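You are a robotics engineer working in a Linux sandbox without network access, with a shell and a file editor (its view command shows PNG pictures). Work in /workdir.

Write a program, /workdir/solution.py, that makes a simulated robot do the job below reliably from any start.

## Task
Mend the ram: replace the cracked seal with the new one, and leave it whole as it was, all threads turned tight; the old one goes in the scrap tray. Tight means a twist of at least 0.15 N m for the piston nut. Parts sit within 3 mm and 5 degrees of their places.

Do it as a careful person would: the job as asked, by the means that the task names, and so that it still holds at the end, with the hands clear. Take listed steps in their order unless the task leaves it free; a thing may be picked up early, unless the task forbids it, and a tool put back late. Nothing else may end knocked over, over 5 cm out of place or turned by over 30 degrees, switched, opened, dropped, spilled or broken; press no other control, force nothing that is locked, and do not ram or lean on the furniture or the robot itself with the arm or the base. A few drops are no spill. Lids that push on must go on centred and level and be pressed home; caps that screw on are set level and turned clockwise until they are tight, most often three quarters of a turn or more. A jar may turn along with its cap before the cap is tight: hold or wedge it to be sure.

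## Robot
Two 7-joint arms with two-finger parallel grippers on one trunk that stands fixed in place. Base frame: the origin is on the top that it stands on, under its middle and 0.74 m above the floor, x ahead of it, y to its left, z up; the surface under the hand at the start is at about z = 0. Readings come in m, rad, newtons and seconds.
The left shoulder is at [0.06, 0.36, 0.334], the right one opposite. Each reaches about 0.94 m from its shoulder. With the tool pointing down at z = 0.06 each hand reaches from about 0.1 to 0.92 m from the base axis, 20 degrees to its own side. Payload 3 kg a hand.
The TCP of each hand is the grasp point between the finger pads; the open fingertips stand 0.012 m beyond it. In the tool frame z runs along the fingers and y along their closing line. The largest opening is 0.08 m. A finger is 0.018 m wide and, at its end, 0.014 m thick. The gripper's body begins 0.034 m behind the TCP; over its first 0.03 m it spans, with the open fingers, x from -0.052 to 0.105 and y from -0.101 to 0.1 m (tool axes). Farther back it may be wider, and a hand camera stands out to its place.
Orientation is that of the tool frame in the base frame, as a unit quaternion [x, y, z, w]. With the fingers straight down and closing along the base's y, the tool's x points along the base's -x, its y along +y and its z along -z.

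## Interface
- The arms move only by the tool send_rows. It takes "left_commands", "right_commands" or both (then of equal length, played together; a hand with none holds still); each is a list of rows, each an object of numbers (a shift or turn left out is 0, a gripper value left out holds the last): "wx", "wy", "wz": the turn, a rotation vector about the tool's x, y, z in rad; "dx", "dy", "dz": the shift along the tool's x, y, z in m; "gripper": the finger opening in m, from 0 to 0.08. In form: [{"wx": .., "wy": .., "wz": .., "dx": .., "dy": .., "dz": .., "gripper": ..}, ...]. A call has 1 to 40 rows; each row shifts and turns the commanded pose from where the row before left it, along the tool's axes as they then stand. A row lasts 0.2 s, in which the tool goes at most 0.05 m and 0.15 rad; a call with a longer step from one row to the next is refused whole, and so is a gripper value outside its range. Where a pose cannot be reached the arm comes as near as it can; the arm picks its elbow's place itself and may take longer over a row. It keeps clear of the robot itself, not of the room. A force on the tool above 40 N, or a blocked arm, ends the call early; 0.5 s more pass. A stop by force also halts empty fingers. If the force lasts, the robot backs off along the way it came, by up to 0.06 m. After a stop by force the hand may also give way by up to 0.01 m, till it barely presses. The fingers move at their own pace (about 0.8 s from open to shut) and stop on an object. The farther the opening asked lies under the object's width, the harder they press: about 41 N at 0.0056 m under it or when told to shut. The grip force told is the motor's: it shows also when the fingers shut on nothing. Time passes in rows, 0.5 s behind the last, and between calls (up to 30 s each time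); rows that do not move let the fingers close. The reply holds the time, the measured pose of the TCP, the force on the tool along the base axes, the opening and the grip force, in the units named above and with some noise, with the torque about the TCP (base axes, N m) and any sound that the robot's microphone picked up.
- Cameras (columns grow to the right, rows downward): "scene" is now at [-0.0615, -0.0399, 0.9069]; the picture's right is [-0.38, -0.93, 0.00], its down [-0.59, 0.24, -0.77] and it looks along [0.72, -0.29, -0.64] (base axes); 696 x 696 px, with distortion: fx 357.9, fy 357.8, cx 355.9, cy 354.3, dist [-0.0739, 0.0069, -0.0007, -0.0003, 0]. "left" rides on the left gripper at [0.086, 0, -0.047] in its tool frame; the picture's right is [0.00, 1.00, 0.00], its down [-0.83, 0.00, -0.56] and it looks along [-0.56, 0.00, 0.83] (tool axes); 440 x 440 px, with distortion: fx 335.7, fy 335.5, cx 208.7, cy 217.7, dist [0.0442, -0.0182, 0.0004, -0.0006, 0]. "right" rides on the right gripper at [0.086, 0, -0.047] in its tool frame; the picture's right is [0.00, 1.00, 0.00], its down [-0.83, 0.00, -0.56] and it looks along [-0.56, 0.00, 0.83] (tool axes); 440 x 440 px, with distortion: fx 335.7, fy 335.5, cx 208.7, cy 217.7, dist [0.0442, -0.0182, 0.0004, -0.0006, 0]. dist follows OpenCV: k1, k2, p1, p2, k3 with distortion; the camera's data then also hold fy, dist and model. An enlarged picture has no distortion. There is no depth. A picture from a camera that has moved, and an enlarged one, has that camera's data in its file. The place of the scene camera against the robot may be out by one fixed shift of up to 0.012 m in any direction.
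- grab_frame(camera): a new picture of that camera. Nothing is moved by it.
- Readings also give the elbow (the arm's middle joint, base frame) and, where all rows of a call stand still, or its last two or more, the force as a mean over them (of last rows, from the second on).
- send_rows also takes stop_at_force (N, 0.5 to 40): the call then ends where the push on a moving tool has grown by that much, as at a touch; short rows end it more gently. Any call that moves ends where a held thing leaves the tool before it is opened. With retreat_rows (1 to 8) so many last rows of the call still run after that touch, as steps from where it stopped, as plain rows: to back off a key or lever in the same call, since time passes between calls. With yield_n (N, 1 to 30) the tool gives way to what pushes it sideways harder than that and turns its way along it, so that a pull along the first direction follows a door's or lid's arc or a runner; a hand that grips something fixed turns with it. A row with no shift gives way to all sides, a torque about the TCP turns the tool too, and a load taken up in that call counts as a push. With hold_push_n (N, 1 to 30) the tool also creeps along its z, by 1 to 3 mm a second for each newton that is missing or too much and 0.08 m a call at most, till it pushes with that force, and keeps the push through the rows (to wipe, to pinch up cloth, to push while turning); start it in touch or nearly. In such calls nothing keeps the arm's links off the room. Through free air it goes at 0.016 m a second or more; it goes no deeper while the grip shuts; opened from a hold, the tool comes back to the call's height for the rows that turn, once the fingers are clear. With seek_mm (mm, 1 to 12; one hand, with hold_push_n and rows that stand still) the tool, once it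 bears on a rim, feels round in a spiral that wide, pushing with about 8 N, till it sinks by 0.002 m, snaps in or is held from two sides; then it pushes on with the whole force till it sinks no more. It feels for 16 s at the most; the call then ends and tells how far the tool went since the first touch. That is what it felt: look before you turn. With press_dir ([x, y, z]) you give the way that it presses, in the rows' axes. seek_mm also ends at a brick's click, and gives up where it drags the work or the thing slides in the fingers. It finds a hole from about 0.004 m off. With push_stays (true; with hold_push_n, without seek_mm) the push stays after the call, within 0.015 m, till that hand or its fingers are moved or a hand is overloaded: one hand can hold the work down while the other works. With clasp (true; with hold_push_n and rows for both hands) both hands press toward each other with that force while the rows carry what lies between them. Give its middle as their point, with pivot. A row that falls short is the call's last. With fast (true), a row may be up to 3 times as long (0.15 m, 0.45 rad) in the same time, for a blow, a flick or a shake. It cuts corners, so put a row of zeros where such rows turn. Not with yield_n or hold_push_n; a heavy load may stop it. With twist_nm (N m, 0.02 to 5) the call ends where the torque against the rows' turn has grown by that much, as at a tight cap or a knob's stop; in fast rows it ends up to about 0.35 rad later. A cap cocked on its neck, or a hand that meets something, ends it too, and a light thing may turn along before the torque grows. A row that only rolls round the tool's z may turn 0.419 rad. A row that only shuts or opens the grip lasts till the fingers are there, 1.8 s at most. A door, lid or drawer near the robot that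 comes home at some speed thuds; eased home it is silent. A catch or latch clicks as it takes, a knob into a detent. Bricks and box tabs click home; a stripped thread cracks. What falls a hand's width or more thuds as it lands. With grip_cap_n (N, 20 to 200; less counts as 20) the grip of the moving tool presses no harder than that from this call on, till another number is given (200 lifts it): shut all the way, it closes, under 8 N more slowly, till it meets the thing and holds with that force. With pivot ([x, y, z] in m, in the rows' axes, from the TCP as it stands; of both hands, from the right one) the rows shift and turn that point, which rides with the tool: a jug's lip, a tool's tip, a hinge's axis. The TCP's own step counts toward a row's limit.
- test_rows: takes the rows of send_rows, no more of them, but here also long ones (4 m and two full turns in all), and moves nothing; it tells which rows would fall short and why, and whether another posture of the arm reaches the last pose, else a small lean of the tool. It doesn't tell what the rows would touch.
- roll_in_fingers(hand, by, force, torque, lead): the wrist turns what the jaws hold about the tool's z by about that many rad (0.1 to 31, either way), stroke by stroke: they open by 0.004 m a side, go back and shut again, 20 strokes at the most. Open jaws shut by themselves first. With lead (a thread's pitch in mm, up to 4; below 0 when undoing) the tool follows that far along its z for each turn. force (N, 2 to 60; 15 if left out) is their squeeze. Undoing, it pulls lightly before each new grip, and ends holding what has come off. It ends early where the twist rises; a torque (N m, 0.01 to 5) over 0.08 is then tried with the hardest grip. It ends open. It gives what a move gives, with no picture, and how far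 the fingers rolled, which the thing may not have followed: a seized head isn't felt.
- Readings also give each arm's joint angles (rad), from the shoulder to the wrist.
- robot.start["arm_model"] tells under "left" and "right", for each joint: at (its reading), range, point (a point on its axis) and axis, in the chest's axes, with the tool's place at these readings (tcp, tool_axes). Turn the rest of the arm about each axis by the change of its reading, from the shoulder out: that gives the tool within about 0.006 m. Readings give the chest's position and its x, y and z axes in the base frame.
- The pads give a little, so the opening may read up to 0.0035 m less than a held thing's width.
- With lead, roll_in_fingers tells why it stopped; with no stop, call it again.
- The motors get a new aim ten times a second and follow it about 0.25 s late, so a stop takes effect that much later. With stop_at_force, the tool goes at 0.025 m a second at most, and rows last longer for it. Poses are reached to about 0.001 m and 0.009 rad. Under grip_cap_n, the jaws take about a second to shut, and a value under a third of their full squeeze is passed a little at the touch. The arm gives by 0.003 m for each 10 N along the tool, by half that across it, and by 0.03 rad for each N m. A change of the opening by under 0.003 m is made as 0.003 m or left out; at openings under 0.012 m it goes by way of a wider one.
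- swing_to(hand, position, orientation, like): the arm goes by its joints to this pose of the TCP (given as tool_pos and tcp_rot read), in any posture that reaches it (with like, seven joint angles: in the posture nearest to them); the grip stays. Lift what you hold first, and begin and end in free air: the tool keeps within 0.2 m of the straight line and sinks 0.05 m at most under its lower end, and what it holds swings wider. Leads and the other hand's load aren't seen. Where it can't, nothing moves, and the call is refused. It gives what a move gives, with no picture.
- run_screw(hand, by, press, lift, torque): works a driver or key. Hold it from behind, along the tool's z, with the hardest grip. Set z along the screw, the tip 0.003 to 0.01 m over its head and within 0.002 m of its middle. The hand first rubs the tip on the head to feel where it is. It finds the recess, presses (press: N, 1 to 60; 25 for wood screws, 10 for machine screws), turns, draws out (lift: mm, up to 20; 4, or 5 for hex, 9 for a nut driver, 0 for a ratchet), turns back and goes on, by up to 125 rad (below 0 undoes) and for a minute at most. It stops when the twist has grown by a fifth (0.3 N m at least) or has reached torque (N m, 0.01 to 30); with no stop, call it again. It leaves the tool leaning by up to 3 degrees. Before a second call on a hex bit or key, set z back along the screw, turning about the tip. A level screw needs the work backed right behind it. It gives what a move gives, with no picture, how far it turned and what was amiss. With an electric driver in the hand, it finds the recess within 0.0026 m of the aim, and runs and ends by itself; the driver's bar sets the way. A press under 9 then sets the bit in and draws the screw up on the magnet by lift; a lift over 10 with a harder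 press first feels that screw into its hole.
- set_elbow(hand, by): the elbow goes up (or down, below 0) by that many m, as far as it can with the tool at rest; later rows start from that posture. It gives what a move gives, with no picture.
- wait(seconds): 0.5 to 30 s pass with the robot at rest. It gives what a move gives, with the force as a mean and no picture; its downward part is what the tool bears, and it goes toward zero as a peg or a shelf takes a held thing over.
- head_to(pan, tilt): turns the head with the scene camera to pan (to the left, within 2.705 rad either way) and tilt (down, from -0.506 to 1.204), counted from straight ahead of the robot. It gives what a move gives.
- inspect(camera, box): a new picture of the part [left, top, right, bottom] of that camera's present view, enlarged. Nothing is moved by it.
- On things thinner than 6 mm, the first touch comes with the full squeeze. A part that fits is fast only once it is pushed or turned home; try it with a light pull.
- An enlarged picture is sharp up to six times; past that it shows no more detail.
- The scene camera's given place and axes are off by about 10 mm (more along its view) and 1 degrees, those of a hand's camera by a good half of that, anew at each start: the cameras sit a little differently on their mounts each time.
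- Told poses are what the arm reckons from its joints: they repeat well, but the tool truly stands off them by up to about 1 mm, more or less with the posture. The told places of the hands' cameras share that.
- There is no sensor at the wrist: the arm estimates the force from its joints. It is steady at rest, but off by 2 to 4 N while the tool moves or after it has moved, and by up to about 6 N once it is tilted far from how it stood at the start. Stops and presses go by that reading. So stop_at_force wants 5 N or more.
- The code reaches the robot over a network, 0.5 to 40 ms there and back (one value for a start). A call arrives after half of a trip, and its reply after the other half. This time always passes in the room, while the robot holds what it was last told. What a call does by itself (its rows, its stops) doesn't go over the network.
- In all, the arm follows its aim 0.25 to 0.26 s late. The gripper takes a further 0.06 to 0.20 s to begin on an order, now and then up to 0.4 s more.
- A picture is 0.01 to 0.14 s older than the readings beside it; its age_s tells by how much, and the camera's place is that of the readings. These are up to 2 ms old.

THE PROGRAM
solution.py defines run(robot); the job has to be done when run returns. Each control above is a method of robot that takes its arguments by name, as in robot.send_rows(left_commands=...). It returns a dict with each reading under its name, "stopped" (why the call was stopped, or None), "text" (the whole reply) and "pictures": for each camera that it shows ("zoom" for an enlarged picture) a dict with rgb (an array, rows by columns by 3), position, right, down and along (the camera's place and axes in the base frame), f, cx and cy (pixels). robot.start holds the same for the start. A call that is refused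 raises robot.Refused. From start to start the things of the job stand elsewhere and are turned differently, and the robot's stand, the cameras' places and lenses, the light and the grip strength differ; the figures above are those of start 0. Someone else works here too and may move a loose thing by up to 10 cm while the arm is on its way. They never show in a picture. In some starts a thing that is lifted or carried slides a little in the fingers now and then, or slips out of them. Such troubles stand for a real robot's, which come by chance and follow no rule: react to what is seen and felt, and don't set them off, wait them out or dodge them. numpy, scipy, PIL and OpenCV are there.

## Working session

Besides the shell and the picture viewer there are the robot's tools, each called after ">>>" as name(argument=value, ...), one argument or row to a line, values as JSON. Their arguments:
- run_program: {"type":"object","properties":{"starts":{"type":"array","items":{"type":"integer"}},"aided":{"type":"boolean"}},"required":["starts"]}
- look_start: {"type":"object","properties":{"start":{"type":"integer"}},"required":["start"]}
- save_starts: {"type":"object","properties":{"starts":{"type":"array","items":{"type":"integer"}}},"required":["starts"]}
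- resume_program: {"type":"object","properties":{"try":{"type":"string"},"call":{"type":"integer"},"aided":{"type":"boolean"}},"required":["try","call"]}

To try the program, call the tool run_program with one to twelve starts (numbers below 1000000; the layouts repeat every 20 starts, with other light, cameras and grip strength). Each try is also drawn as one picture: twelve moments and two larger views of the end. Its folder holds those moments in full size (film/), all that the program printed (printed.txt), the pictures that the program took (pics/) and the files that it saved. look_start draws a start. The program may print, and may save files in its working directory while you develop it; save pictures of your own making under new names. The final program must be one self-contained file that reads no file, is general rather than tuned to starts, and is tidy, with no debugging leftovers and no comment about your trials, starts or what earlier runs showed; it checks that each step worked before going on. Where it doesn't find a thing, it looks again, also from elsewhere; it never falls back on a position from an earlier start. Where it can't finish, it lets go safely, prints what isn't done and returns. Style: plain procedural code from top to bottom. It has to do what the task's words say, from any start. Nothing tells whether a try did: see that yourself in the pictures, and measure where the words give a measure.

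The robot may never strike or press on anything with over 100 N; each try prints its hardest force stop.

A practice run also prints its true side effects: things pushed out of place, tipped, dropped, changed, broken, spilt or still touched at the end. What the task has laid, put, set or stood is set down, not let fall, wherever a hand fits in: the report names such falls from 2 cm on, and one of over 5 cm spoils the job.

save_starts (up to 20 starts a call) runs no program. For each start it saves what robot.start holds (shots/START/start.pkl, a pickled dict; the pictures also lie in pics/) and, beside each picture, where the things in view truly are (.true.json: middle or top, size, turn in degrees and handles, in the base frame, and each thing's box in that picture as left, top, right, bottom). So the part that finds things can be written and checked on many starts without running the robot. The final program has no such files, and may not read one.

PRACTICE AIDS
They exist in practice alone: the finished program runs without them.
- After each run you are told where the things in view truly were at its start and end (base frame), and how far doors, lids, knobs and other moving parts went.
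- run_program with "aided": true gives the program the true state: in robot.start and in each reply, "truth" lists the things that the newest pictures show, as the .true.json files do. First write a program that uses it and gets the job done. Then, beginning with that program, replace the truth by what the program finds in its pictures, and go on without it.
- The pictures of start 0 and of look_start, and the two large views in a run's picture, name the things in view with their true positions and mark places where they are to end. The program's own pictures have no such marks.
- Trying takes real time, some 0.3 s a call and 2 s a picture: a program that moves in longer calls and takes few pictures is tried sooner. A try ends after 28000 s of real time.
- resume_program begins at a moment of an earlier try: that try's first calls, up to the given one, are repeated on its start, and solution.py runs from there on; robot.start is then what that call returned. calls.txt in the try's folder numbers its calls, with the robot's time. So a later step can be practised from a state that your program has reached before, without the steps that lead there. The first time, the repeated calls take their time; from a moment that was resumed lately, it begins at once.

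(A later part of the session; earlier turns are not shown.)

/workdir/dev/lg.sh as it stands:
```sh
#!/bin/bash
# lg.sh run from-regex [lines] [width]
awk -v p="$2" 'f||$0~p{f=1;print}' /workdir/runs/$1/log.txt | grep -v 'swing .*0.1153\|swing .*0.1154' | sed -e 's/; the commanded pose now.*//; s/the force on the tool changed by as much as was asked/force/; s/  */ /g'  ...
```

>>> run_program(
  starts=[120504,15321,467887,104,330004,440004,550004,660001,770007,880001,990007,110004],
  aided=true,
)

```text
start 120504: the program ran to its end; ended at 749 s after 363 calls; force stops 0; side effects: none; picture: runs/036_start120504/film.png
truly, at the start (base frame, m): piston body middle [0.276, -0.219, 0.083], turned -45.0 degrees; guide ring middle [0.276, -0.219, 0.072], turned -45.0 degrees; new seal middle [0.054, -0.139, 0.016], turned -122.0 degrees; backing ring middle [0.276, -0.219, 0.095], turned -45.0 degrees; guide ring middle [0.276, -0.219, 0.102], turned -45.0 degrees; piston plate middle [0.276, -0.219, 0.112], turned -45.0 degrees; buffer ring middle [0.276, -0.219, 0.121], turned -45.0 degrees; cushion sleeve middle [0.276, -0.219, 0.135], turned -45.0 degrees; thick washer middle [0.276, -0.219, 0.148], turned -45.0 degrees; piston nut middle [0.276, -0.219, 0.157], turned -45.0 degrees; cracked seal middle [0.276, -0.219, 0.087], turned -45.0 degrees; ram scrap top [0.392, -0.535, 0.004], turned -48.0 degrees; leaflet middle [0.428, -0.026, 0.133], turned -58.0 degrees; scrap tray middle [0.392, -0.535, 0.016], turned -48.0 degrees
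truly, at the end (base frame, m): piston body middle [0.276, -0.219, 0.083], turned -45.0 degrees; guide ring middle [0.276, -0.219, 0.072], turned -45.0 degrees; backing ring middle [0.276, -0.219, 0.079], turned -45.0 degrees; new seal middle [0.276, -0.22, 0.087], turned -102.0 degrees; backing ring middle [0.275, 0.274, 0.003], turned -135.0 degrees; guide ring middle [0.425, -0.3, 0.004], turned 165.0 degrees; piston plate middle [0.125, 0.224, 0.005], turned -105.0 degrees; buffer ring middle [0.45, -0.425, 0.005], turned 45.0 degrees; cushion sleeve middle [0.326, -0.376, 0.01], turned -29.0 degrees; thick washer middle [0.126, 0.05, 0.003], turned -60.0 degrees; piston nut middle [0.376, -0.35, 0.007], turned 0.0 degrees; cracked seal middle [0.39, -0.535, 0.009], turned 11.0 degrees; ram scrap top [0.392, -0.535, 0.004], turned -48.0 degrees
Not done: enough. Not on the rod: thick washer, cushion sleeve, buffer ring, piston plate, guide ring, backing ring, piston nut. The cracked seal is in the scrap tray.

start 15321: the program ran to its end; ended at 741 s after 365 calls; force stops 0; side effects: none; picture: runs/036_start15321/film.png
truly, at the start (base frame, m): new seal middle [0.349, -0.018, 0.013], turned 162.0 degrees; guide ring middle [0.29, -0.2, 0.102], turned -90.0 degrees; piston plate middle [0.29, -0.2, 0.112], turned -90.0 degrees; buffer ring middle [0.29, -0.2, 0.121], turned -90.0 degrees; thick washer middle [0.29, -0.2, 0.148], turned -90.0 degrees; piston nut middle [0.29, -0.2, 0.157], turned -90.0 degrees; cracked seal middle [0.29, -0.2, 0.087], turned -90.0 degrees; ram scrap top [0.345, -0.538, 0.004], turned -103.0 degrees; leaflet middle [0.605, -0.112, 0.133], turned -81.0 degrees; scrap tray middle [0.345, -0.538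, 0.016], turned -103.0 degrees
truly, at the end (base frame, m): piston body middle [0.29, -0.2, 0.083], turned -90.0 degrees; guide ring middle [0.29, -0.199, 0.072], turned -90.0 degrees; backing ring middle [0.29, -0.2, 0.079], turned -90.0 degrees; new seal middle [0.29, -0.2, 0.087], turned 143.0 degrees; backing ring middle [0.425, -0.4, 0.003], turned -30.0 degrees; guide ring middle [0.301, -0.375, 0.004], turned -105.0 degrees; piston plate middle [0.175, -0.025, 0.005], turned -89.0 degrees; buffer ring middle [0.125, -0.199, 0.005], turned -89.0 degrees; cushion sleeve middle [0.174, -0.101, 0.01], turned -60.0 degrees; thick washer middle [0.399, -0.325, 0.003], turned 2.0 degrees; piston nut middle [0.4, -0.101, 0.007], turned -90.0 degrees; cracked seal middle [0.356, -0.542, 0.009], turned -87.0 degrees; ram scrap top [0.345, -0.538, 0.004], turned -103.0 degrees
Not done: enough. Not on the rod: thick washer, cushion sleeve, buffer ring, piston plate, guide ring, backing ring, piston nut. The cracked seal is in the scrap tray.

start 467887: the program ran to its end; ended at 718 s after 359 calls; force stops 0; side effects: none; picture: runs/036_start467887/film.png
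truly, at the start (base frame, m): new seal middle [0.172, -0.012, 0.016], turned -97.0 degrees; guide ring middle [0.19, -0.15, 0.102], turned -90.0 degrees; piston plate middle [0.19, -0.15, 0.112], turned -90.0 degrees; buffer ring middle [0.19, -0.15, 0.121], turned -90.0 degrees; thick washer middle [0.19, -0.15, 0.148], turned -90.0 degrees; piston nut middle [0.19, -0.15, 0.157], turned -90.0 degrees; cracked seal middle [0.19, -0.15, 0.087], turned -90.0 degrees; ram scrap top [0.276, -0.37, 0.004], turned -123.0 degrees; leaflet middle [0.546, -0.188, 0.133], turned -99.0 degrees; ram tube middle [0.56, -0.59, 0.049], turned 0.0 degrees; scrap tray middle [0.276, -0.37, 0.016], turned -123.0 degrees
truly, at the end (base frame, m): piston body middle [0.19, -0.15, 0.083], turned -90.0 degrees; guide ring middle [0.19, -0.151, 0.072], turned -91.0 degrees; backing ring middle [0.19, -0.151, 0.079], turned -91.0 degrees; new seal middle [0.19, -0.151, 0.087], turned -133.0 degrees; backing ring middle [0.224, 0.15, 0.003], turned -103.0 degrees; guide ring middle [0.149, 0.151, 0.004], turned -119.0 degrees; piston plate middle [0.374, 0.126, 0.005], turned -60.0 degrees; buffer ring middle [0.349, 0.05, 0.005], turned -45.0 degrees; cushion sleeve middle [0.304, -0.258, 0.01], turned -54.0 degrees; thick washer middle [0.297, 0.1, 0.003], turned -45.0 degrees; piston nut middle [0.35, -0.15, 0.007], turned -120.0 degrees; cracked seal middle [0.278, -0.374, 0.009], turned 144.0 degrees; ram scrap top [0.276, -0.37, 0.004], turned -123.0 degrees
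Not done: enough. Not on the rod: thick washer, cushion sleeve, buffer ring, piston plate, guide ring, backing ring, piston nut. The cracked seal is in the scrap tray.

start 104: the program ran to its end; ended at 749 s after 385 calls; force stops 0; side effects: none; picture: runs/036_start104/film.png
truly, at the start (base frame, m): piston body middle [0.276, -0.219, 0.083], turned -45.0 degrees; guide ring middle [0.276, -0.219, 0.072], turned -45.0 degrees; backing ring middle [0.276, -0.219, 0.079], turned -45.0 degrees; new seal middle [0.054, -0.139, 0.016], turned -122.0 degrees; backing ring middle [0.276, -0.219, 0.095], turned -45.0 degrees; guide ring middle [0.276, -0.219, 0.102], turned -45.0 degrees; piston plate middle [0.276, -0.219, 0.112], turned -45.0 degrees; buffer ring middle [0.276, -0.219, 0.121], turned -45.0 degrees; cushion sleeve middle [0.276, -0.219, 0.135], turned -45.0 degrees; thick washer middle [0.276, -0.219, 0.148], turned -45.0 degrees; piston nut middle [0.276, -0.219, 0.157], turned -45.0 degrees; cracked seal middle [0.276, -0.219, 0.087], turned -45.0 degrees; ram scrap top [0.392, -0.535, 0.004], turned -48.0 degrees; leaflet middle [0.428, -0.026, 0.133], turned -58.0 degrees; scrap tray middle [0.392, -0.535, 0.016], turned -48.0 degrees
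truly, at the end (base frame, m): piston body middle [0.276, -0.219, 0.083], turned -45.0 degrees; guide ring middle [0.276, -0.219, 0.072], turned -44.0 degrees; backing ring middle [0.276, -0.219, 0.079], turned -45.0 degrees; new seal middle [0.276, -0.219, 0.087], turned -131.0 degrees; backing ring middle [0.425, -0.302, 0.003], turned 106.0 degrees; guide ring middle [0.249, 0.251, 0.004], turned 15.0 degrees; piston plate middle [0.124, 0.224, 0.005], turned -105.0 degrees; buffer ring middle [0.124, 0.05, 0.005], turned -75.0 degrees; cushion sleeve middle [0.45, -0.425, 0.01], turned 45.0 degrees; thick washer middle [0.325, -0.374, 0.003], turned -1.0 degrees; piston nut middle [0.373, -0.353, 0.007], turned 0.0 degrees; cracked seal middle [0.391, -0.534, 0.009], turned -161.0 degrees; ram scrap top [0.392, -0.535, 0.004], turned -48.0 degrees
Not done: enough. Not on the rod: thick washer, cushion sleeve, buffer ring, piston plate, guide ring, backing ring, piston nut. The cracked seal is in the scrap tray.

start 330004: the program ran to its end; ended at 882 s after 441 calls; force stops 0; side effects: none; picture: runs/036_start330004/film.png
truly, at the start (base frame, m): guide ring middle [0.276, -0.219, 0.072], turned -45.0 degrees; new seal middle [0.054, -0.139, 0.016], turned -122.0 degrees; backing ring middle [0.276, -0.219, 0.095], turned -45.0 degrees; guide ring middle [0.276, -0.219, 0.102], turned -45.0 degrees; piston plate middle [0.276, -0.219, 0.112], turned -45.0 degrees; buffer ring middle [0.276, -0.219, 0.121], turned -45.0 degrees; cushion sleeve middle [0.276, -0.219, 0.135], turned -45.0 degrees; thick washer middle [0.276, -0.219, 0.148], turned -45.0 degrees; piston nut middle [0.276, -0.219, 0.157], turned -45.0 degrees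; cracked seal middle [0.276, -0.219, 0.087], turned -45.0 degrees; ram scrap top [0.392, -0.535, 0.004], turned -48.0 degrees; leaflet middle [0.428, -0.026, 0.133], turned -58.0 degrees; scrap tray middle [0.392, -0.535, 0.016], turned -48.0 degrees
truly, at the end (base frame, m): piston body middle [0.276, -0.219, 0.083], turned -55.0 degrees; backing ring middle [0.276, -0.219, 0.079], turned -52.0 degrees; new seal middle [0.277, -0.219, 0.087], turned 62.0 degrees; backing ring middle [0.127, 0.201, 0.003], turned 177.0 degrees; guide ring middle [0.274, 0.273, 0.004], turned -132.0 degrees; piston plate middle [0.425, -0.303, 0.005], turned 106.0 degrees; buffer ring middle [0.125, 0.025, 0.005], turned 15.0 degrees; cushion sleeve middle [0.325, -0.376, 0.01], turned -27.0 degrees; thick washer middle [0.449, -0.424, 0.003], turned 75.0 degrees; piston nut middle [0.375, -0.352, 0.007], turned 0.0 degrees; cracked seal middle [0.39, -0.535, 0.009], turned -174.0 degrees; ram scrap top [0.392, -0.535, 0.004], turned -48.0 degrees
Not done: enough. Not on the rod: thick washer, cushion sleeve, buffer ring, piston plate, guide ring, backing ring, piston nut. The cracked seal is in the scrap tray.

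start 440004: the program ran to its end; ended at 1026 s after 544 calls; force stops 0; side effects: ram seal old on the floor; picture: runs/036_start440004/film.png
truly, at the start (base frame, m): new seal middle [0.054, -0.139, 0.016], turned -122.0 degrees; guide ring middle [0.276, -0.219, 0.102], turned -45.0 degrees; piston plate middle [0.276, -0.219, 0.112], turned -45.0 degrees; buffer ring middle [0.276, -0.219, 0.121], turned -45.0 degrees; thick washer middle [0.276, -0.219, 0.148], turned -45.0 degrees; piston nut middle [0.276, -0.219, 0.157], turned -45.0 degrees; cracked seal middle [0.276, -0.219, 0.087], turned -45.0 degrees; ram scrap top [0.392, -0.535, 0.004], turned -48.0 degrees; leaflet middle [0.428, -0.026, 0.133], turned -58.0 degrees; scrap tray middle [0.392, -0.535, 0.016], turned -48.0 degrees
truly, at the end (base frame, m): 
Not done: the cracked seal is not to be found. Not on the rod: new seal, thick washer, cushion sleeve, buffer ring, piston plate, guide ring, backing ring, piston nut. The cracked seal is not in the scrap tray.

start 550004: the program ran to its end; ended at 749 s after 361 calls; force stops 0; side effects: none; picture: runs/036_start550004/film.png
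truly, at the start (base frame, m): piston body middle [0.276, -0.219, 0.083], turned -45.0 degrees; guide ring middle [0.276, -0.219, 0.072], turned -45.0 degrees; backing ring middle [0.276, -0.219, 0.079], turned -45.0 degrees; new seal middle [0.054, -0.139, 0.016], turned -122.0 degrees; backing ring middle [0.276, -0.219, 0.095], turned -45.0 degrees; guide ring middle [0.276, -0.219, 0.102], turned -45.0 degrees; piston plate middle [0.276, -0.219, 0.112], turned -45.0 degrees; buffer ring middle [0.276, -0.219, 0.121], turned -45.0 degrees; cushion sleeve middle [0.276, -0.219, 0.135], turned -45.0 degrees; thick washer middle [0.276, -0.219, 0.148], turned -45.0 degrees; piston nut middle [0.276, -0.219, 0.157], turned -45.0 degrees; cracked seal middle [0.276, -0.219, 0.087], turned -45.0 degrees; ram scrap top [0.392, -0.535, 0.004], turned -48.0 degrees; leaflet middle [0.428, -0.026, 0.133], turned -58.0 degrees; scrap tray middle [0.392, -0.535, 0.016], turned -48.0 degrees
truly, at the end (base frame, m): piston body middle [0.276, -0.219, 0.083], turned -45.0 degrees; backing ring middle [0.276, -0.219, 0.079], turned -45.0 degrees; new seal middle [0.276, -0.219, 0.087], turned -104.0 degrees; backing ring middle [0.299, 0.298, 0.003], turned -45.0 degrees; guide ring middle [0.25, 0.248, 0.004], turned 15.0 degrees; piston plate middle [0.125, 0.225, 0.005], turned -105.0 degrees; buffer ring middle [0.45, -0.427, 0.005], turned 45.0 degrees; cushion sleeve middle [0.124, 0.05, 0.01], turned -75.0 degrees; thick washer middle [0.325, -0.375, 0.003], turned -1.0 degrees; piston nut middle [0.375, -0.351, 0.007], turned 0.0 degrees; cracked seal middle [0.401, -0.526, 0.009], turned -33.0 degrees; ram scrap top [0.392, -0.535, 0.004], turned -48.0 degrees
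Not done: enough. Not on the rod: thick washer, cushion sleeve, buffer ring, piston plate, guide ring, backing ring, piston nut. The cracked seal is in the scrap tray.

start 660001: the program ran to its end; ended at 775 s after 376 calls; force stops 0; side effects: none; picture: runs/036_start660001/film.png
truly, at the start (base frame, m): piston body middle [0.29, -0.2, 0.083], turned -90.0 degrees; guide ring middle [0.29, -0.2, 0.072], turned -90.0 degrees; backing ring middle [0.29, -0.2, 0.079], turned -90.0 degrees; new seal middle [0.349, -0.018, 0.013], turned 162.0 degrees; backing ring middle [0.29, -0.2, 0.095], turned -90.0 degrees; guide ring middle [0.29, -0.2, 0.102], turned -90.0 degrees; piston plate middle [0.29, -0.2, 0.112], turned -90.0 degrees; buffer ring middle [0.29, -0.2, 0.121], turned -90.0 degrees; cushion sleeve middle [0.29, -0.2, 0.135], turned -90.0 degrees; thick washer middle [0.29, -0.2, 0.148], turned -90.0 degrees; piston nut middle [0.29, -0.2, 0.157], turned -90.0 degrees; cracked seal middle [0.29, -0.2, 0.087], turned -90.0 degrees; ram scrap top [0.345, -0.538, 0.004], turned -103.0 degrees; leaflet middle [0.605, -0.112, 0.133], turned -81.0 degrees; scrap tray middle [0.345, -0.538, 0.016], turned -103.0 degrees; seal block middle [0.295, -0.016, 0.008], turned -76.0 degrees
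truly, at the end (base frame, m): piston body middle [0.29, -0.2, 0.083], turned -90.0 degrees; guide ring middle [0.289, -0.2, 0.072], turned -90.0 degrees; backing ring middle [0.29, -0.2, 0.079], turned -90.0 degrees; new seal middle [0.29, -0.2, 0.087], turned -136.0 degrees; backing ring middle [0.175, 0.049, 0.003], turned -136.0 degrees; guide ring middle [0.324, 0.074, 0.004], turned -30.0 degrees; piston plate middle [0.426, -0.401, 0.005], turned -30.0 degrees; buffer ring middle [0.302, -0.375, 0.005], turned -119.0 degrees; cushion sleeve middle [0.125, -0.201, 0.01], turned -60.0 degrees; thick washer middle [0.401, -0.327, 0.003], turned 1.0 degrees; piston nut middle [0.4, -0.1, 0.007], turned -90.0 degrees; cracked seal middle [0.358, -0.542, 0.009], turned 153.0 degrees; ram scrap top [0.345, -0.538, 0.004], turned -103.0 degrees
Not done: enough. Not on the rod: thick washer, cushion sleeve, buffer ring, piston plate, guide ring, backing ring, piston nut. The cracked seal is in the scrap tray.

start 770007: the program ran to its end; ended at 740 s after 373 calls; force stops 0; side effects: none; picture: runs/036_start770007/film.png
truly, at the start (base frame, m): new seal middle [0.172, -0.012, 0.016], turned -97.0 degrees; guide ring middle [0.19, -0.15, 0.102], turned -90.0 degrees; piston plate middle [0.19, -0.15, 0.112], turned -90.0 degrees; buffer ring middle [0.19, -0.15, 0.121], turned -90.0 degrees; thick washer middle [0.19, -0.15, 0.148], turned -90.0 degrees; piston nut middle [0.19, -0.15, 0.157], turned -90.0 degrees; cracked seal middle [0.19, -0.15, 0.087], turned -90.0 degrees; ram scrap top [0.276, -0.37, 0.004], turned -123.0 degrees; leaflet middle [0.546, -0.188, 0.133], turned -99.0 degrees; ram tube middle [0.56, -0.59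, 0.049], turned 0.0 degrees; scrap tray middle [0.276, -0.37, 0.016], turned -123.0 degrees
truly, at the end (base frame, m): piston body middle [0.19, -0.15, 0.083], turned -88.0 degrees; guide ring middle [0.191, -0.15, 0.072], turned -88.0 degrees; backing ring middle [0.191, -0.15, 0.079], turned -88.0 degrees; new seal middle [0.19, -0.15, 0.087], turned -137.0 degrees; backing ring middle [0.251, 0.15, 0.003], turned -103.0 degrees; guide ring middle [0.151, 0.149, 0.004], turned -120.0 degrees; piston plate middle [0.376, 0.126, 0.005], turned -59.0 degrees; buffer ring middle [0.35, 0.05, 0.005], turned -60.0 degrees; cushion sleeve middle [0.3, -0.249, 0.01], turned -60.0 degrees; thick washer middle [0.3, 0.1, 0.003], turned -45.0 degrees; piston nut middle [0.351, -0.149, 0.007], turned -120.0 degrees; cracked seal middle [0.275, -0.372, 0.009], turned -75.0 degrees; ram scrap top [0.276, -0.37, 0.004], turned -123.0 degrees
Not done: enough. Not on the rod: thick washer, cushion sleeve, buffer ring, piston plate, guide ring, backing ring, piston nut. The cracked seal is in the scrap tray.

start 880001: the program ran to its end; ended at 798 s after 388 calls; force stops 0; side effects: none; picture: runs/036_start880001/film.png
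truly, at the start (base frame, m): new seal middle [0.349, -0.018, 0.013], turned 162.0 degrees; guide ring middle [0.29, -0.2, 0.102], turned -90.0 degrees; piston plate middle [0.29, -0.2, 0.112], turned -90.0 degrees; buffer ring middle [0.29, -0.2, 0.121], turned -90.0 degrees; thick washer middle [0.29, -0.2, 0.148], turned -90.0 degrees; piston nut middle [0.29, -0.2, 0.157], turned -90.0 degrees; cracked seal middle [0.29, -0.2, 0.087], turned -90.0 degrees; ram scrap top [0.345, -0.538, 0.004], turned -103.0 degrees; leaflet middle [0.605, -0.112, 0.133], turned -81.0 degrees; scrap tray middle [0.345, -0.538, 0.016], turned -103.0 degrees; ram tube middle [0.66, -0.64, 0.049], turned 0.0 degrees
truly, at the end (base frame, m): piston body middle [0.29, -0.2, 0.083], turned -90.0 degrees; guide ring middle [0.29, -0.2, 0.072], turned -90.0 degrees; backing ring middle [0.291, -0.2, 0.079], turned -90.0 degrees; new seal middle [0.291, -0.2, 0.087], turned 4.0 degrees; backing ring middle [0.148, 0.024, 0.003], turned -148.0 degrees; guide ring middle [0.35, 0.075, 0.004], turned 0.0 degrees; piston plate middle [0.299, -0.376, 0.005], turned -120.0 degrees; buffer ring middle [0.199, -0.026, 0.005], turned -105.0 degrees; cushion sleeve middle [0.124, -0.201, 0.01], turned -88.0 degrees; thick washer middle [0.175, -0.074, 0.003], turned 14.0 degrees; piston nut middle [0.4, -0.099, 0.007], turned -90.0 degrees; cracked seal middle [0.355, -0.539, 0.009], turned -177.0 degrees; ram scrap top [0.345, -0.538, 0.004], turned -103.0 degrees
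Not done: enough. Not on the rod: thick washer, cushion sleeve, buffer ring, piston plate, guide ring, backing ring, piston nut. The cracked seal is in the scrap tray.

start 990007: the program ran to its end; ended at 688 s after 340 calls; force stops 0; side effects: none; picture: runs/036_start990007/film.png
truly, at the start (base frame, m): new seal middle [0.172, -0.012, 0.016], turned -97.0 degrees; guide ring middle [0.19, -0.15, 0.102], turned -90.0 degrees; piston plate middle [0.19, -0.15, 0.112], turned -90.0 degrees; buffer ring middle [0.19, -0.15, 0.121], turned -90.0 degrees; thick washer middle [0.19, -0.15, 0.148], turned -90.0 degrees; piston nut middle [0.19, -0.15, 0.157], turned -90.0 degrees; cracked seal middle [0.19, -0.15, 0.087], turned -90.0 degrees; ram scrap top [0.276, -0.37, 0.004], turned -123.0 degrees; leaflet middle [0.546, -0.188, 0.133], turned -99.0 degrees; ram tube middle [0.56, -0.59, 0.049], turned 0.0 degrees
truly, at the end (base frame, m): piston body middle [0.19, -0.15, 0.083], turned -90.0 degrees; guide ring middle [0.19, -0.149, 0.072], turned -90.0 degrees; backing ring middle [0.19, -0.149, 0.079], turned -90.0 degrees; new seal middle [0.19, -0.15, 0.087], turned -133.0 degrees; backing ring middle [0.25, 0.15, 0.003], turned -103.0 degrees; guide ring middle [0.056, 0.124, 0.004], turned -117.0 degrees; piston plate middle [0.375, 0.125, 0.005], turned -89.0 degrees; buffer ring middle [0.3, -0.249, 0.005], turned -30.0 degrees; cushion sleeve middle [0.351, 0.049, 0.01], turned -59.0 degrees; thick washer middle [0.3, 0.1, 0.003], turned -45.0 degrees; piston nut middle [0.35, -0.15, 0.007], turned -120.0 degrees; cracked seal middle [0.276, -0.367, 0.009], turned 10.0 degrees; ram scrap top [0.276, -0.37, 0.004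], turned -123.0 degrees
Not done: enough. Not on the rod: thick washer, cushion sleeve, buffer ring, piston plate, guide ring, backing ring, piston nut. The cracked seal is in the scrap tray.

start 110004: the program ran to its end; ended at 758 s after 383 calls; force stops 0; side effects: none; picture: runs/036_start110004/film.png
truly, at the start (base frame, m): guide ring middle [0.276, -0.219, 0.072], turned -45.0 degrees; new seal middle [0.054, -0.139, 0.016], turned -122.0 degrees; backing ring middle [0.276, -0.219, 0.095], turned -45.0 degrees; guide ring middle [0.276, -0.219, 0.102], turned -45.0 degrees; piston plate middle [0.276, -0.219, 0.112], turned -45.0 degrees; buffer ring middle [0.276, -0.219, 0.121], turned -45.0 degrees; cushion sleeve middle [0.276, -0.219, 0.135], turned -45.0 degrees; thick washer middle [0.276, -0.219, 0.148], turned -45.0 degrees; piston nut middle [0.276, -0.219, 0.157], turned -45.0 degrees; cracked seal middle [0.276, -0.219, 0.087], turned -45.0 degrees; ram scrap top [0.392, -0.535, 0.004], turned -48.0 degrees; leaflet middle [0.428, -0.026, 0.133], turned -58.0 degrees; scrap tray middle [0.392, -0.535, 0.016], turned -48.0 degrees
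truly, at the end (base frame, m): piston body middle [0.276, -0.22, 0.083], turned -45.0 degrees; guide ring middle [0.276, -0.22, 0.072], turned -45.0 degrees; backing ring middle [0.276, -0.22, 0.079], turned -45.0 degrees; new seal middle [0.276, -0.22, 0.087], turned -136.0 degrees; backing ring middle [0.125, 0.225, 0.003], turned 75.0 degrees; guide ring middle [0.424, -0.301, 0.004], turned 106.0 degrees; piston plate middle [0.25, 0.25, 0.005], turned -45.0 degrees; buffer ring middle [0.126, 0.026, 0.005], turned 16.0 degrees; cushion sleeve middle [0.326, -0.375, 0.01], turned -30.0 degrees; thick washer middle [0.451, -0.424, 0.003], turned 75.0 degrees; piston nut middle [0.374, -0.35, 0.007], turned 0.0 degrees; cracked seal middle [0.387, -0.537, 0.009], turned 169.0 degrees; ram scrap top [0.392, -0.535, 0.004], turned -48.0 degrees
Not done: enough. Not on the rod: thick washer, cushion sleeve, buffer ring, piston plate, guide ring, backing ring, piston nut. The cracked seal is in the scrap tray.
```

```bash
cd /workdir; for r in 120504 15321 467887 104 330004 550004 660001 770007 880001 990007 110004; do echo "== $r"; grep -E ' W #| hub |find_held new|thread_on|press_on .*new' runs/036_start$r/log.txt | sed -e 's/  */ /g; s/\[ /[/g; s/the force on the tool changed by as much as was asked/force/; s/ body TRUE.*|/ |/' | grep -E 'hub|stop_at_force.: 40|hold_push|thread_on|find_held' | cut -c1-260; done
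```

```text
== 120504
[714.7] hub [0.2749 -0.2191 0. ] rod [0.2749 -0.219 0. ] ram [0.2746 -0.2183 0. ] TRUE [0.276, -0.219, 0.083] y-45.0 t0
[720.0] hub [0.275 -0.2191 0. ] rod [0.275 -0.219 0. ] ram [0.2746 -0.2183 0. ] TRUE [0.276, -0.219, 0.083] y-45.0 t0
[729.4] W #350 28 {'stop_at_force': 40} p [0.2791 -0.2198 0.0983] held (array([0.2754, -0.2195, 0.0883]), array([0.4, -0.3])) F [-7.3, 11.4, 28.5] T [0.04, 0.01, -0.04] op 0.0494 39.9 seal TRUE [0.276, -0.22, 0.087] y-102.0 t0 | None
[730.3] thread_on left new seal 0.0870 -> True TRUE [0.276, -0.22, 0.087] y-102.0 t0 p[0.2791 -0.2197 0.0983] op0.0494 F[-1.4, 0.2, 1.6] 17s
[735.7] W #355 10 {'stop_at_force': 40} p [0.2814 -0.2214 0.1062] held None F [-1.8, -0.2, 17.1] T [0.05, 0.05, 0.09] op 0.0413 0.1 seal TRUE [0.276, -0.22, 0.087] y-102.0 t0 | None
== 15321
[707.8] hub [0.2904 -0.201 0. ] rod [0.2901 -0.201 0. ] ram [0.2901 -0.2009 0. ] TRUE [0.29, -0.2, 0.083] y-90.0 t0
[712.2] hub [0.2904 -0.201 0. ] rod [0.2901 -0.2011 0. ] ram [0.2901 -0.2009 0. ] TRUE [0.29, -0.2, 0.083] y-90.0 t0
[723.4] W #353 28 {'stop_at_force': 40} p [0.2888 -0.2 0.099 ] held (array([0.2899, -0.2011, 0.0868]), array([-0.3, 0.3])) F [0.9, -0.1, 23.8] T [0.31, -0.05, 0.22] op 0.0498 39.7 seal TRUE [0.291, -0.2, 0.087] y143.0 t0 | None
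[724.3] thread_on left new seal 0.0870 -> True TRUE [0.29, -0.2, 0.087] y143.0 t0 p[0.2885 -0.1999 0.099 ] op0.0498 F[2.1, -3.4, 1.9] 14s
[729.7] W #358 10 {'stop_at_force': 40} p [0.2877 -0.2015 0.1066] held None F [1.3, -2.5, 21.1] T [0.41, -0.29, 0.13] op 0.0416 0.0 seal TRUE [0.29, -0.2, 0.087] y143.0 t0 | None
== 467887
[682.0] hub [0.1898 -0.1521 0. ] rod [0.1903 -0.152 0. ] ram [0.1902 -0.1521 0. ] TRUE [0.19, -0.15, 0.083] y-90.0 t0
[688.2] hub [0.1899 -0.1521 0. ] rod [0.1903 -0.152 0. ] ram [0.1902 -0.1521 0. ] TRUE [0.19, -0.15, 0.083] y-90.0 t0
[696.7] W #344 28 {'stop_at_force': 40} p [0.1932 -0.1516 0.0991] held (array([0.1907, -0.153 , 0.0874]), array([0.3, 0.1])) F [-3.3, 7.8, 29.5] T [0.31, 0.04, 0.16] op 0.0499 35.1 seal TRUE [0.19, -0.151, 0.087] y-133.0 t0 | None
[697.6] thread_on left new seal 0.0870 -> True TRUE [0.19, -0.151, 0.087] y-133.0 t0 p[0.1932 -0.1515 0.0992] op0.0499 F[0.3, -0.3, 2.2] 17s
[706.3] W #352 11 {'stop_at_force': 40} p [0.1961 -0.1535 0.1061] held None F [-0.3, -0.7, 25.9] T [0.42, 0.03, 0.06] op 0.041 0.3 seal TRUE [0.19, -0.151, 0.087] y-133.0 t0 | None
== 104
[719.1] hub [0.2763 -0.2182 0. ] rod [0.2761 -0.2185 0. ] ram [0.2756 -0.2187 0. ] TRUE [0.276, -0.219, 0.083] y-45.0 t0
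[722.6] hub [0.2765 -0.2183 0. ] rod [0.276 -0.2186 0. ] ram [0.2756 -0.2187 0. ] TRUE [0.276, -0.219, 0.083] y-45.0 t0
[730.1] W #370 28 {'stop_at_force': 40} p [0.2788 -0.2212 0.0987] held (array([0.2764, -0.2191, 0.0874]), array([0.3, -0.3])) F [-0.3, 8.7, 22.4] T [-0.09, -0.03, 0.38] op 0.0496 34.7 seal TRUE [0.276, -0.22, 0.088] y-131.0 t3 | None
[731.0] thread_on left new seal 0.0870 -> True TRUE [0.276, -0.219, 0.088] y-131.0 t3 p[0.2789 -0.2207 0.0987] op0.0496 F[1.9, 0.8, 0.2] 15s
[737.1] W #375 10 {'stop_at_force': 40} p [0.2803 -0.2226 0.1075] held None F [1.4, 0.8, 21.8] T [0.03, -0.01, 0.26] op 0.039 0.1 seal TRUE [0.276, -0.219, 0.087] y-131.0 t0 | None
== 330004
[719.5] hub [0.2746 -0.2186 0. ] rod [0.2746 -0.2187 0. ] ram [0.2747 -0.2181 0. ] TRUE [0.276, -0.219, 0.083] y-45.0 t0
[723.9] hub [0.2746 -0.2186 0. ] rod [0.2745 -0.2187 0. ] ram [0.2747 -0.2181 0. ] TRUE [0.276, -0.219, 0.083] y-45.0 t0
[731.4] W #348 28 {'stop_at_force': 40} p [0.2797 -0.2224 0.1034] held (array([0.2771, -0.221 , 0.0906]), array([0. , -0.1])) F [-1.5, 5.3, 30.9] T [-0.03, 0.11, -0.07] op 0.0498 27.2 seal TRUE [0.276, -0.22, 0.104] y-132.0 t11 | None
[732.3] thread_on left new seal 0.0870 -> True TRUE [0.276, -0.219, 0.104] y-132.0 t10 p[0.2797 -0.2213 0.1034] op0.0498 F[2.5, -6.3, -1.2] 13s
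[740.0] W #354 10 {'stop_at_force': 40} p [0.2815 -0.223 0.1109] held None F [-2.6, 6.3, 30.6] T [0.05, 0.26, -0.12] op 0.0497 27.8 seal TRUE [0.276, -0.22, 0.104] y-132.0 t10 | None
[850.9] hub [0.275 -0.2188 0. ] rod [0.2748 -0.2185 0. ] ram [0.2747 -0.2181 0. ] TRUE [0.276, -0.219, 0.083] y-55.0 t0
[858.0] hub [0.2751 -0.219 0. ] rod [0.2747 -0.2187 0. ] ram [0.2747 -0.2181 0. ] TRUE [0.276, -0.219, 0.083] y-55.0 t0
[865.6] W #429 28 {'stop_at_force': 40} p [0.2783 -0.2205 0.0985] held (array([0.2754, -0.2193, 0.0872]), array([0.2, -0.2])) F [-6.6, 7.7, 22.0] T [-0.06, 0.05, 0.09] op 0.0497 27.3 seal TRUE [0.277, -0.22, 0.087] y62.0 t0 | None
[866.5] thread_on left new seal 0.0870 -> True TRUE [0.277, -0.219, 0.087] y62.0 t0 p[0.2784 -0.22 0.0985] op0.0497 F[-1.0, -3.4, -1.6] 14s
[872.2] W #434 11 {'stop_at_force': 40} p [0.2807 -0.2215 0.1065] held None F [-0.1, -3.1, 14.7] T [-0.03, 0.2, -0.29] op 0.0416 0.0 seal TRUE [0.277, -0.219, 0.087] y62.0 t0 | None
== 550004
[714.7] hub [0.2769 -0.2187 0. ] rod [0.277 -0.2186 0. ] ram [0.2767 -0.2184 0. ] TRUE [0.276, -0.219, 0.083] y-45.0 t0
[718.3] hub [0.2766 -0.2187 0. ] rod [0.2767 -0.2187 0. ] ram [0.2767 -0.2184 0. ] TRUE [0.276, -0.219, 0.083] y-45.0 t0
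[727.8] W #347 28 {'stop_at_force': 40} p [0.2801 -0.2196 0.098 ] held (array([0.2773, -0.219 , 0.0874]), array([0.3, 0.2])) F [-4.1, 8.5, 27.3] T [0.37, -0.08, -0.1] op 0.0497 36.3 seal TRUE [0.276, -0.22, 0.087] y-104.0 t0 | None
[728.8] thread_on left new seal 0.0870 -> True TRUE [0.276, -0.219, 0.087] y-104.0 t0 p[0.2802 -0.2192 0.098 ] op0.0497 F[-0.4, 0.4, 4.5] 17s
[735.6] W #353 10 {'stop_at_force': 40} p [0.2813 -0.2216 0.106 ] held None F [0.4, 2.6, 19.0] T [0.14, -0.1, 0.14] op 0.0416 0.0 seal TRUE [0.276, -0.219, 0.087] y-104.0 t0 | None
== 660001
[742.1] hub [0.2896 -0.2009 0. ] rod [0.2899 -0.2009 0. ] ram [0.2899 -0.2008 0. ] TRUE [0.29, -0.2, 0.083] y-90.0 t0
[750.2] hub [0.2896 -0.2008 0. ] rod [0.29 -0.2009 0. ] ram [0.2899 -0.2008 0. ] TRUE [0.29, -0.2, 0.083] y-90.0 t0
[757.7] W #365 28 {'stop_at_force': 40} p [0.2909 -0.1979 0.0984] held (array([0.2905, -0.2009, 0.0875]), array([0.4, 0.7])) F [-1.4, 4.9, 21.0] T [-0.31, -0.04, -0.39] op 0.05 34.8 seal TRUE [0.29, -0.2, 0.087] y-136.0 t0 | None
[758.6] thread_on left new seal 0.0870 -> True TRUE [0.29, -0.2, 0.087] y-136.0 t0 p[0.2908 -0.197 0.0984] op0.05 F[1.1, 2.1, 0.8] 15s
[764.0] W #370 10 {'stop_at_force': 40} p [0.2927 -0.198 0.1069] held None F [0.2, 2.8, 20.0] T [-0.28, 0.1, -0.15] op 0.0408 0.4 seal TRUE [0.29, -0.2, 0.087] y-136.0 t0 | None
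== 770007
[702.5] hub [0.1894 -0.1513 0. ] rod [0.1894 -0.1516 0. ] ram [0.1893 -0.1513 0. ] TRUE [0.19, -0.15, 0.083] y-88.0 t0
[709.5] hub [0.1898 -0.1512 0. ] rod [0.1895 -0.1516 0. ] ram [0.1893 -0.1513 0. ] TRUE [0.19, -0.15, 0.083] y-88.0 t0
[719.8] W #360 28 {'stop_at_force': 40} p [0.1937 -0.151 0.0966] held (array([0.1898, -0.152 , 0.0857]), array([0.4, 0.4])) F [-1.1, 6.7, 24.8] T [-0.43, 0.09, 0.3] op 0.05 41.3 seal TRUE [0.19, -0.151, 0.087] y-138.0 t0 | None
[720.7] thread_on left new seal 0.0870 -> True TRUE [0.19, -0.15, 0.087] y-137.0 t1 p[0.1938 -0.1505 0.0968] op0.05 F[1.6, 0.3, 1.0] 16s
[727.2] W #366 11 {'stop_at_force': 40} p [0.194 -0.1523 0.1056] held None F [0.4, 0.1, 25.7] T [-0.01, -0.03, 0.07] op 0.041 0.0 seal TRUE [0.19, -0.15, 0.087] y-137.0 t0 | None
== 880001
[764.8] hub [0.2898 -0.1985 0. ] rod [0.2898 -0.1988 0. ] ram [0.2897 -0.1987 0. ] TRUE [0.29, -0.2, 0.083] y-90.0 t0
[769.2] hub [0.29 -0.1985 0. ] rod [0.2899 -0.1986 0. ] ram [0.2897 -0.1987 0. ] TRUE [0.29, -0.2, 0.083] y-90.0 t0
[776.9] W #375 28 {'stop_at_force': 40} p [0.2944 -0.1983 0.0965] held (array([0.2914, -0.1988, 0.0853]), array([-0.2, 0. ])) F [-5.5, 4.4, 21.9] T [0.17, 0.11, 0.27] op 0.05 33.0 seal TRUE [0.291, -0.2, 0.087] y4.0 t0 | None
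[777.9] thread_on left new seal 0.0870 -> True TRUE [0.291, -0.2, 0.087] y4.0 t0 p[0.2943 -0.198 0.0965] op0.05 F[-0.6, -1.8, 1.8] 15s
[783.7] W #380 10 {'stop_at_force': 40} p [0.2954 -0.1991 0.1066] held None F [-1.3, -0.3, 19.1] T [0.44, 0.54, 0.03] op 0.0411 0.1 seal TRUE [0.291, -0.2, 0.087] y4.0 t0 | None
== 990007
[658.7] hub [0.1891 -0.1488 0. ] rod [0.1893 -0.1488 0. ] ram [0.1895 -0.1488 -0. ] TRUE [0.19, -0.15, 0.083] y-90.0 t0
[662.1] hub [0.1892 -0.1488 0. ] rod [0.1896 -0.1489 0. ] ram [0.1895 -0.1488 -0. ] TRUE [0.19, -0.15, 0.083] y-90.0 t0
[670.6] W #329 28 {'stop_at_force': 40} p [0.1939 -0.1504 0.0974] held (array([0.1901, -0.1497, 0.0857]), array([0.5, 0.3])) F [-4.4, 5.3, 27.8] T [-0.09, -0.1, 0.01] op 0.0501 34.0 seal TRUE [0.19, -0.151, 0.087] y-133.0 t0 | None
[671.5] thread_on left new seal 0.0870 -> True TRUE [0.19, -0.15, 0.087] y-133.0 t0 p[0.1939 -0.1498 0.0973] op0.0501 F[-0.2, -1.0, 3.1] 14s
[677.4] W #334 11 {'stop_at_force': 40} p [0.1953 -0.1519 0.106 ] held None F [-0.5, 0.0, 22.9] T [0.04, 0.11, -0.05] op 0.0411 0.0 seal TRUE [0.19, -0.15, 0.087] y-133.0 t0 | None
== 110004
[724.8] hub [0.2745 -0.2195 0. ] rod [0.2744 -0.2192 0. ] ram [0.2744 -0.219 -0. ] TRUE [0.276, -0.22, 0.083] y-45.0 t0
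[731.1] hub [0.2748 -0.2198 0. ] rod [0.2745 -0.2193 0. ] ram [0.2744 -0.219 -0. ] TRUE [0.276, -0.22, 0.083] y-45.0 t0
[738.8] W #369 28 {'stop_at_force': 40} p [0.2795 -0.2221 0.0968] held (array([0.2757, -0.2208, 0.086 ]), array([0.4, -0.1])) F [-2.0, 7.7, 20.9] T [0.26, -0.1, -0.27] op 0.0499 29.1 seal TRUE [0.276, -0.22, 0.087] y-136.0 t0 | None
[739.7] thread_on left new seal 0.0870 -> True TRUE [0.276, -0.22, 0.087] y-136.0 t0 p[0.2793 -0.2218 0.0969] op0.0499 F[0.8, 0.6, -0.4] 16s
[746.5] W #375 10 {'stop_at_force': 40} p [0.2805 -0.2241 0.1064] held None F [0.7, 1.8, 16.4] T [0.36, 0.07, -0.28] op 0.0409 0.2 seal TRUE [0.276, -0.22, 0.087] y-136.0 t0 | None
```

```bash
cd /workdir && dev/lg.sh 036_start440004 'strip cracked seal' 45 230
```

```text
[ 634.3] strip cracked seal @311
[ 634.3] pull_off cracked seal (<right c0.4 az165 l58 [ 0.2807 -0.2212 0.0985]> <right c0.5 az-90 l58 [ 0.2755 -0.2144 0.0985]> ..53) @311
[ 643.7] swing left ([0.1151 0.8478 0.4067] tilt174) -> True p[0.1135 0.8477 0.4058] op0.0654 F[2.0, 1.0, 1.0] 6s
[ 650.0] first_reached (<right c1.1 az135 l70 [ 0.2813 -0.2256 0.0626]>) -> <right c1.1 az135 l70 [ 0.2813 -0.2256 0.0626]> 10s
[ 659.7] swing left ([ 0.2717 -0.2167 0.1975] tilt122) -> True p[ 0.2712 -0.2169 0.1972] op0.0654 F[0.3, -2.1, 0.8] 7s
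[ 678.4] close_on left cracked seal ([ 0.2746 -0.22 0.087 ] tilt0) -> True TRUE [0.276, -0.219, 0.087] y-45.0 t0 p[ 0.2703 -0.216 0.099 ] op0.0502 F[1.1, -0.7, -1.9] 57s
[ 689.5] swing right ([ 0.1151 -0.8477 0.4068] tilt174) -> True p[ 0.1143 -0.8479 0.4073] op0.0699 F[1.0, 2.0, -1.9] 5s
[ 689.5] pull_off -> left TRUE [0.276, -0.219, 0.087] y-45.0 t0 118s
[ 689.5] tray_grip -> (right 0.2793) 
[ 689.5] park left (right 0.2793) @349
[ 704.0] #351 send_rows: heard: thud | stopped in row 40 (left hand): the held thing left the tool; the commanded pose is now the measured one
[ 704.0] TRAVEL FAILED left [0.2771 0.2786 0.0711] [-0.0171 0.1207 -0.0397 2.8728 0.902 0.9684 0.1471] at [0.2789 0.2531 0.328 ] [ 0.431 -0.654 -0.435 2.726 0.415 1.607 0.817]
[ 704.0] first_reached (<left c6.8 az-120 l50 [0.2771 0.2786 0.0211]> <left c7.0 az-120 l50 [0.3021 0.2786 0.0211]> ..43) -> None 15s
[ 704.0] park -> False p[0.2789 0.2531 0.328 ] op0.0059 F[3.4, 1.4, 1.0] 21s
[ 704.0] recover cracked seal [0.2789 0.2531 0.328 ] @351
[ 704.9] #352 send_rows: heard: thud
[ 718.4] find_askew cracked seal -> None TRUE [0.276, -0.219, 0.087] y-45.0 t0 10s
[ 723.0] first_reached (<left c0.2 az-30 l48 [ 0.2731 -0.2191 0.0992]> <left c0.3 az165 l48 [ 0.2784 -0.2213 0.0992]> ..17) -> <left c0.2 az-30 l48 [ 0.2731 -0.2191 0.0992]> 3s
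[ 736.8] bear_down left 0.0915 15 -> -0.0037 p[ 0.2712 -0.2185 0.1031] op0.041 F[0.3, 0.2, 0.2] 8s
[ 738.9] press_on left cracked seal 15 -> -0.0037 TRUE [0.276, -0.219, 0.087] y-45.0 t0 p[ 0.2717 -0.2195 0.2063] op0.041 F[0.4, 0.8, -1.4] 10s
[ 738.9] search cracked seal [0.2789 0.2531 0.328 ] @372
[ 744.9] swing left ([0.1151 0.8478 0.4067] tilt174) -> True p[0.1133 0.8469 0.4061] op0.041 F[2.1, 1.9, -0.5] 4s
[ 751.1] swing right ([ 0.476 -0.602 0.1777] tilt170) -> True p[ 0.4768 -0.6019 0.1776] op0.08 F[1.3, -0.8, -2.7] 3s
[ 757.3] find_lying (#54 #55) cracked seal [ 0.476 -0.561 0.007] -> (0.0000 None) TRUE [0.276, -0.219, 0.087] y-45.0 t0 
[ 757.3] look_closely cracked seal [ 0.476 -0.561 0.007] -> (0.0000 None) TRUE [0.276, -0.219, 0.087] y-45.0 t0 9s
[ 767.5] find_lying (#56 #57) cracked seal [ 0.421 -0.616 0.007] -> (0.0000 None) TRUE [0.276, -0.219, 0.087] y-45.0 t0 
[ 767.5] look_closely cracked seal [ 0.421 -0.616 0.007] -> (0.0000 None) TRUE [0.276, -0.219, 0.087] y-45.0 t0 8s
[ 771.2] swing right ([ 0.1151 -0.8477 0.4068] tilt174) -> True p[ 0.1147 -0.8478 0.4062] op0.08 F[1.1, 1.3, -2.0] 
[ 787.6] find_lying (#58 #59) cracked seal [ 0.3218 -0.2444 0.007 ] -> (0.0000 None) TRUE [0.276, -0.219, 0.087] y-45.0 t0 
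[ 787.6] look_closely cracked seal [ 0.3218 -0.2444 0.007 ] -> (0.0000 None) TRUE [0.276, -0.219, 0.087] y-45.0 t0 16s
[ 797.6] swing left ([0.1151 0.8478 0.4067] tilt174) -> True p[0.1159 0.8472 0.4071] op0.041 F[1.8, 2.7, 0.2] 7s
[ 803.2] swing right ([0.284 0.2723 0.1744] tilt150) -> True p[0.2845 0.273 0.175 ] op0.08 F[1.1, -0.6, -2.8] 4s
[ 813.0] find_lying (#60 #61) cracked seal [0.2789 0.2531 0. ] -> (0.0000 None) TRUE [0.276, -0.219, 0.087] y-45.0 t0 
[ 813.0] look_closely cracked seal [0.2789 0.2531 0. ] -> (0.0000 None) TRUE [0.276, -0.219, 0.087] y-45.0 t0 20s
[ 817.0] find_flat (#62) cracked seal [0.0842 0.1765 0.005 ] -> (0.3946 ([0.0791 0.1797 0.005 ] tilt0)) TRUE [0.276, -0.219, 0.087] y-45.0 t0 
[ 817.0] find_lying (#62) cracked seal [0.2789 0.2531 0. ] -> (0.5899 ([0.0971 0.1846 0.018 ] tilt33)) TRUE [0.276, -0.219, 0.087] y-45.0 t0 5s
[ 827.5] swing right ([ 0.1151 -0.8477 0.4068] tilt174) -> True p[ 0.1147 -0.8479 0.4068] op0.08 F[2.2, 1.2, -0.9] 7s
[ 833.2] find_flat (#63) cracked seal [0.3239 0.2697 0.005 ] -> (0.0000 None) TRUE [0.276, -0.219, 0.087] y-45.0 t0 
[ 833.2] find_lying (#63) cracked seal [0.2789 0.4731 0. ] -> (0.0000 None) TRUE [0.276, -0.219, 0.087] y-45.0 t0 
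[ 840.6] find_flat (#64) cracked seal [ 0.1363 -0.1187 0.005 ] -> (0.0000 None) TRUE [0.276, -0.219, 0.087] y-45.0 t0 
[ 840.6] find_lying (#64) cracked seal [0.2789 0.0331 0. ] -> (0.1864 ([ 0.1451 -0.1134 0.0255] tilt90)) TRUE [0.276, -0.219, 0.087] y-45.0 t0 
[ 845.6] find_lying (#65) cracked seal [0.0589 0.2531 0. ] -> (0.0000 None) TRUE [0.276, -0.219, 0.087] y-45.0 t0 
[ 851.7] find_flat (#66) cracked seal [0.2949 0.2151 0.005 ] -> (0.0000 None) TRUE [0.276, -0.219, 0.087] y-45.0 t0 
[ 851.7] find_lying (#66) cracked seal [0.4989 0.2531 0. ] -> (0.2020 ([0.305 0.219 0.0237] tilt54)) TRUE [0.276, -0.219, 0.087] y-45.0 t0 
[ 857.6] swing left ([0.1151 0.8478 0.4067] tilt174) -> True p[0.116 0.8474 0.4072] op0.041 F[1.1, -0.5, -0.3] 4s
```

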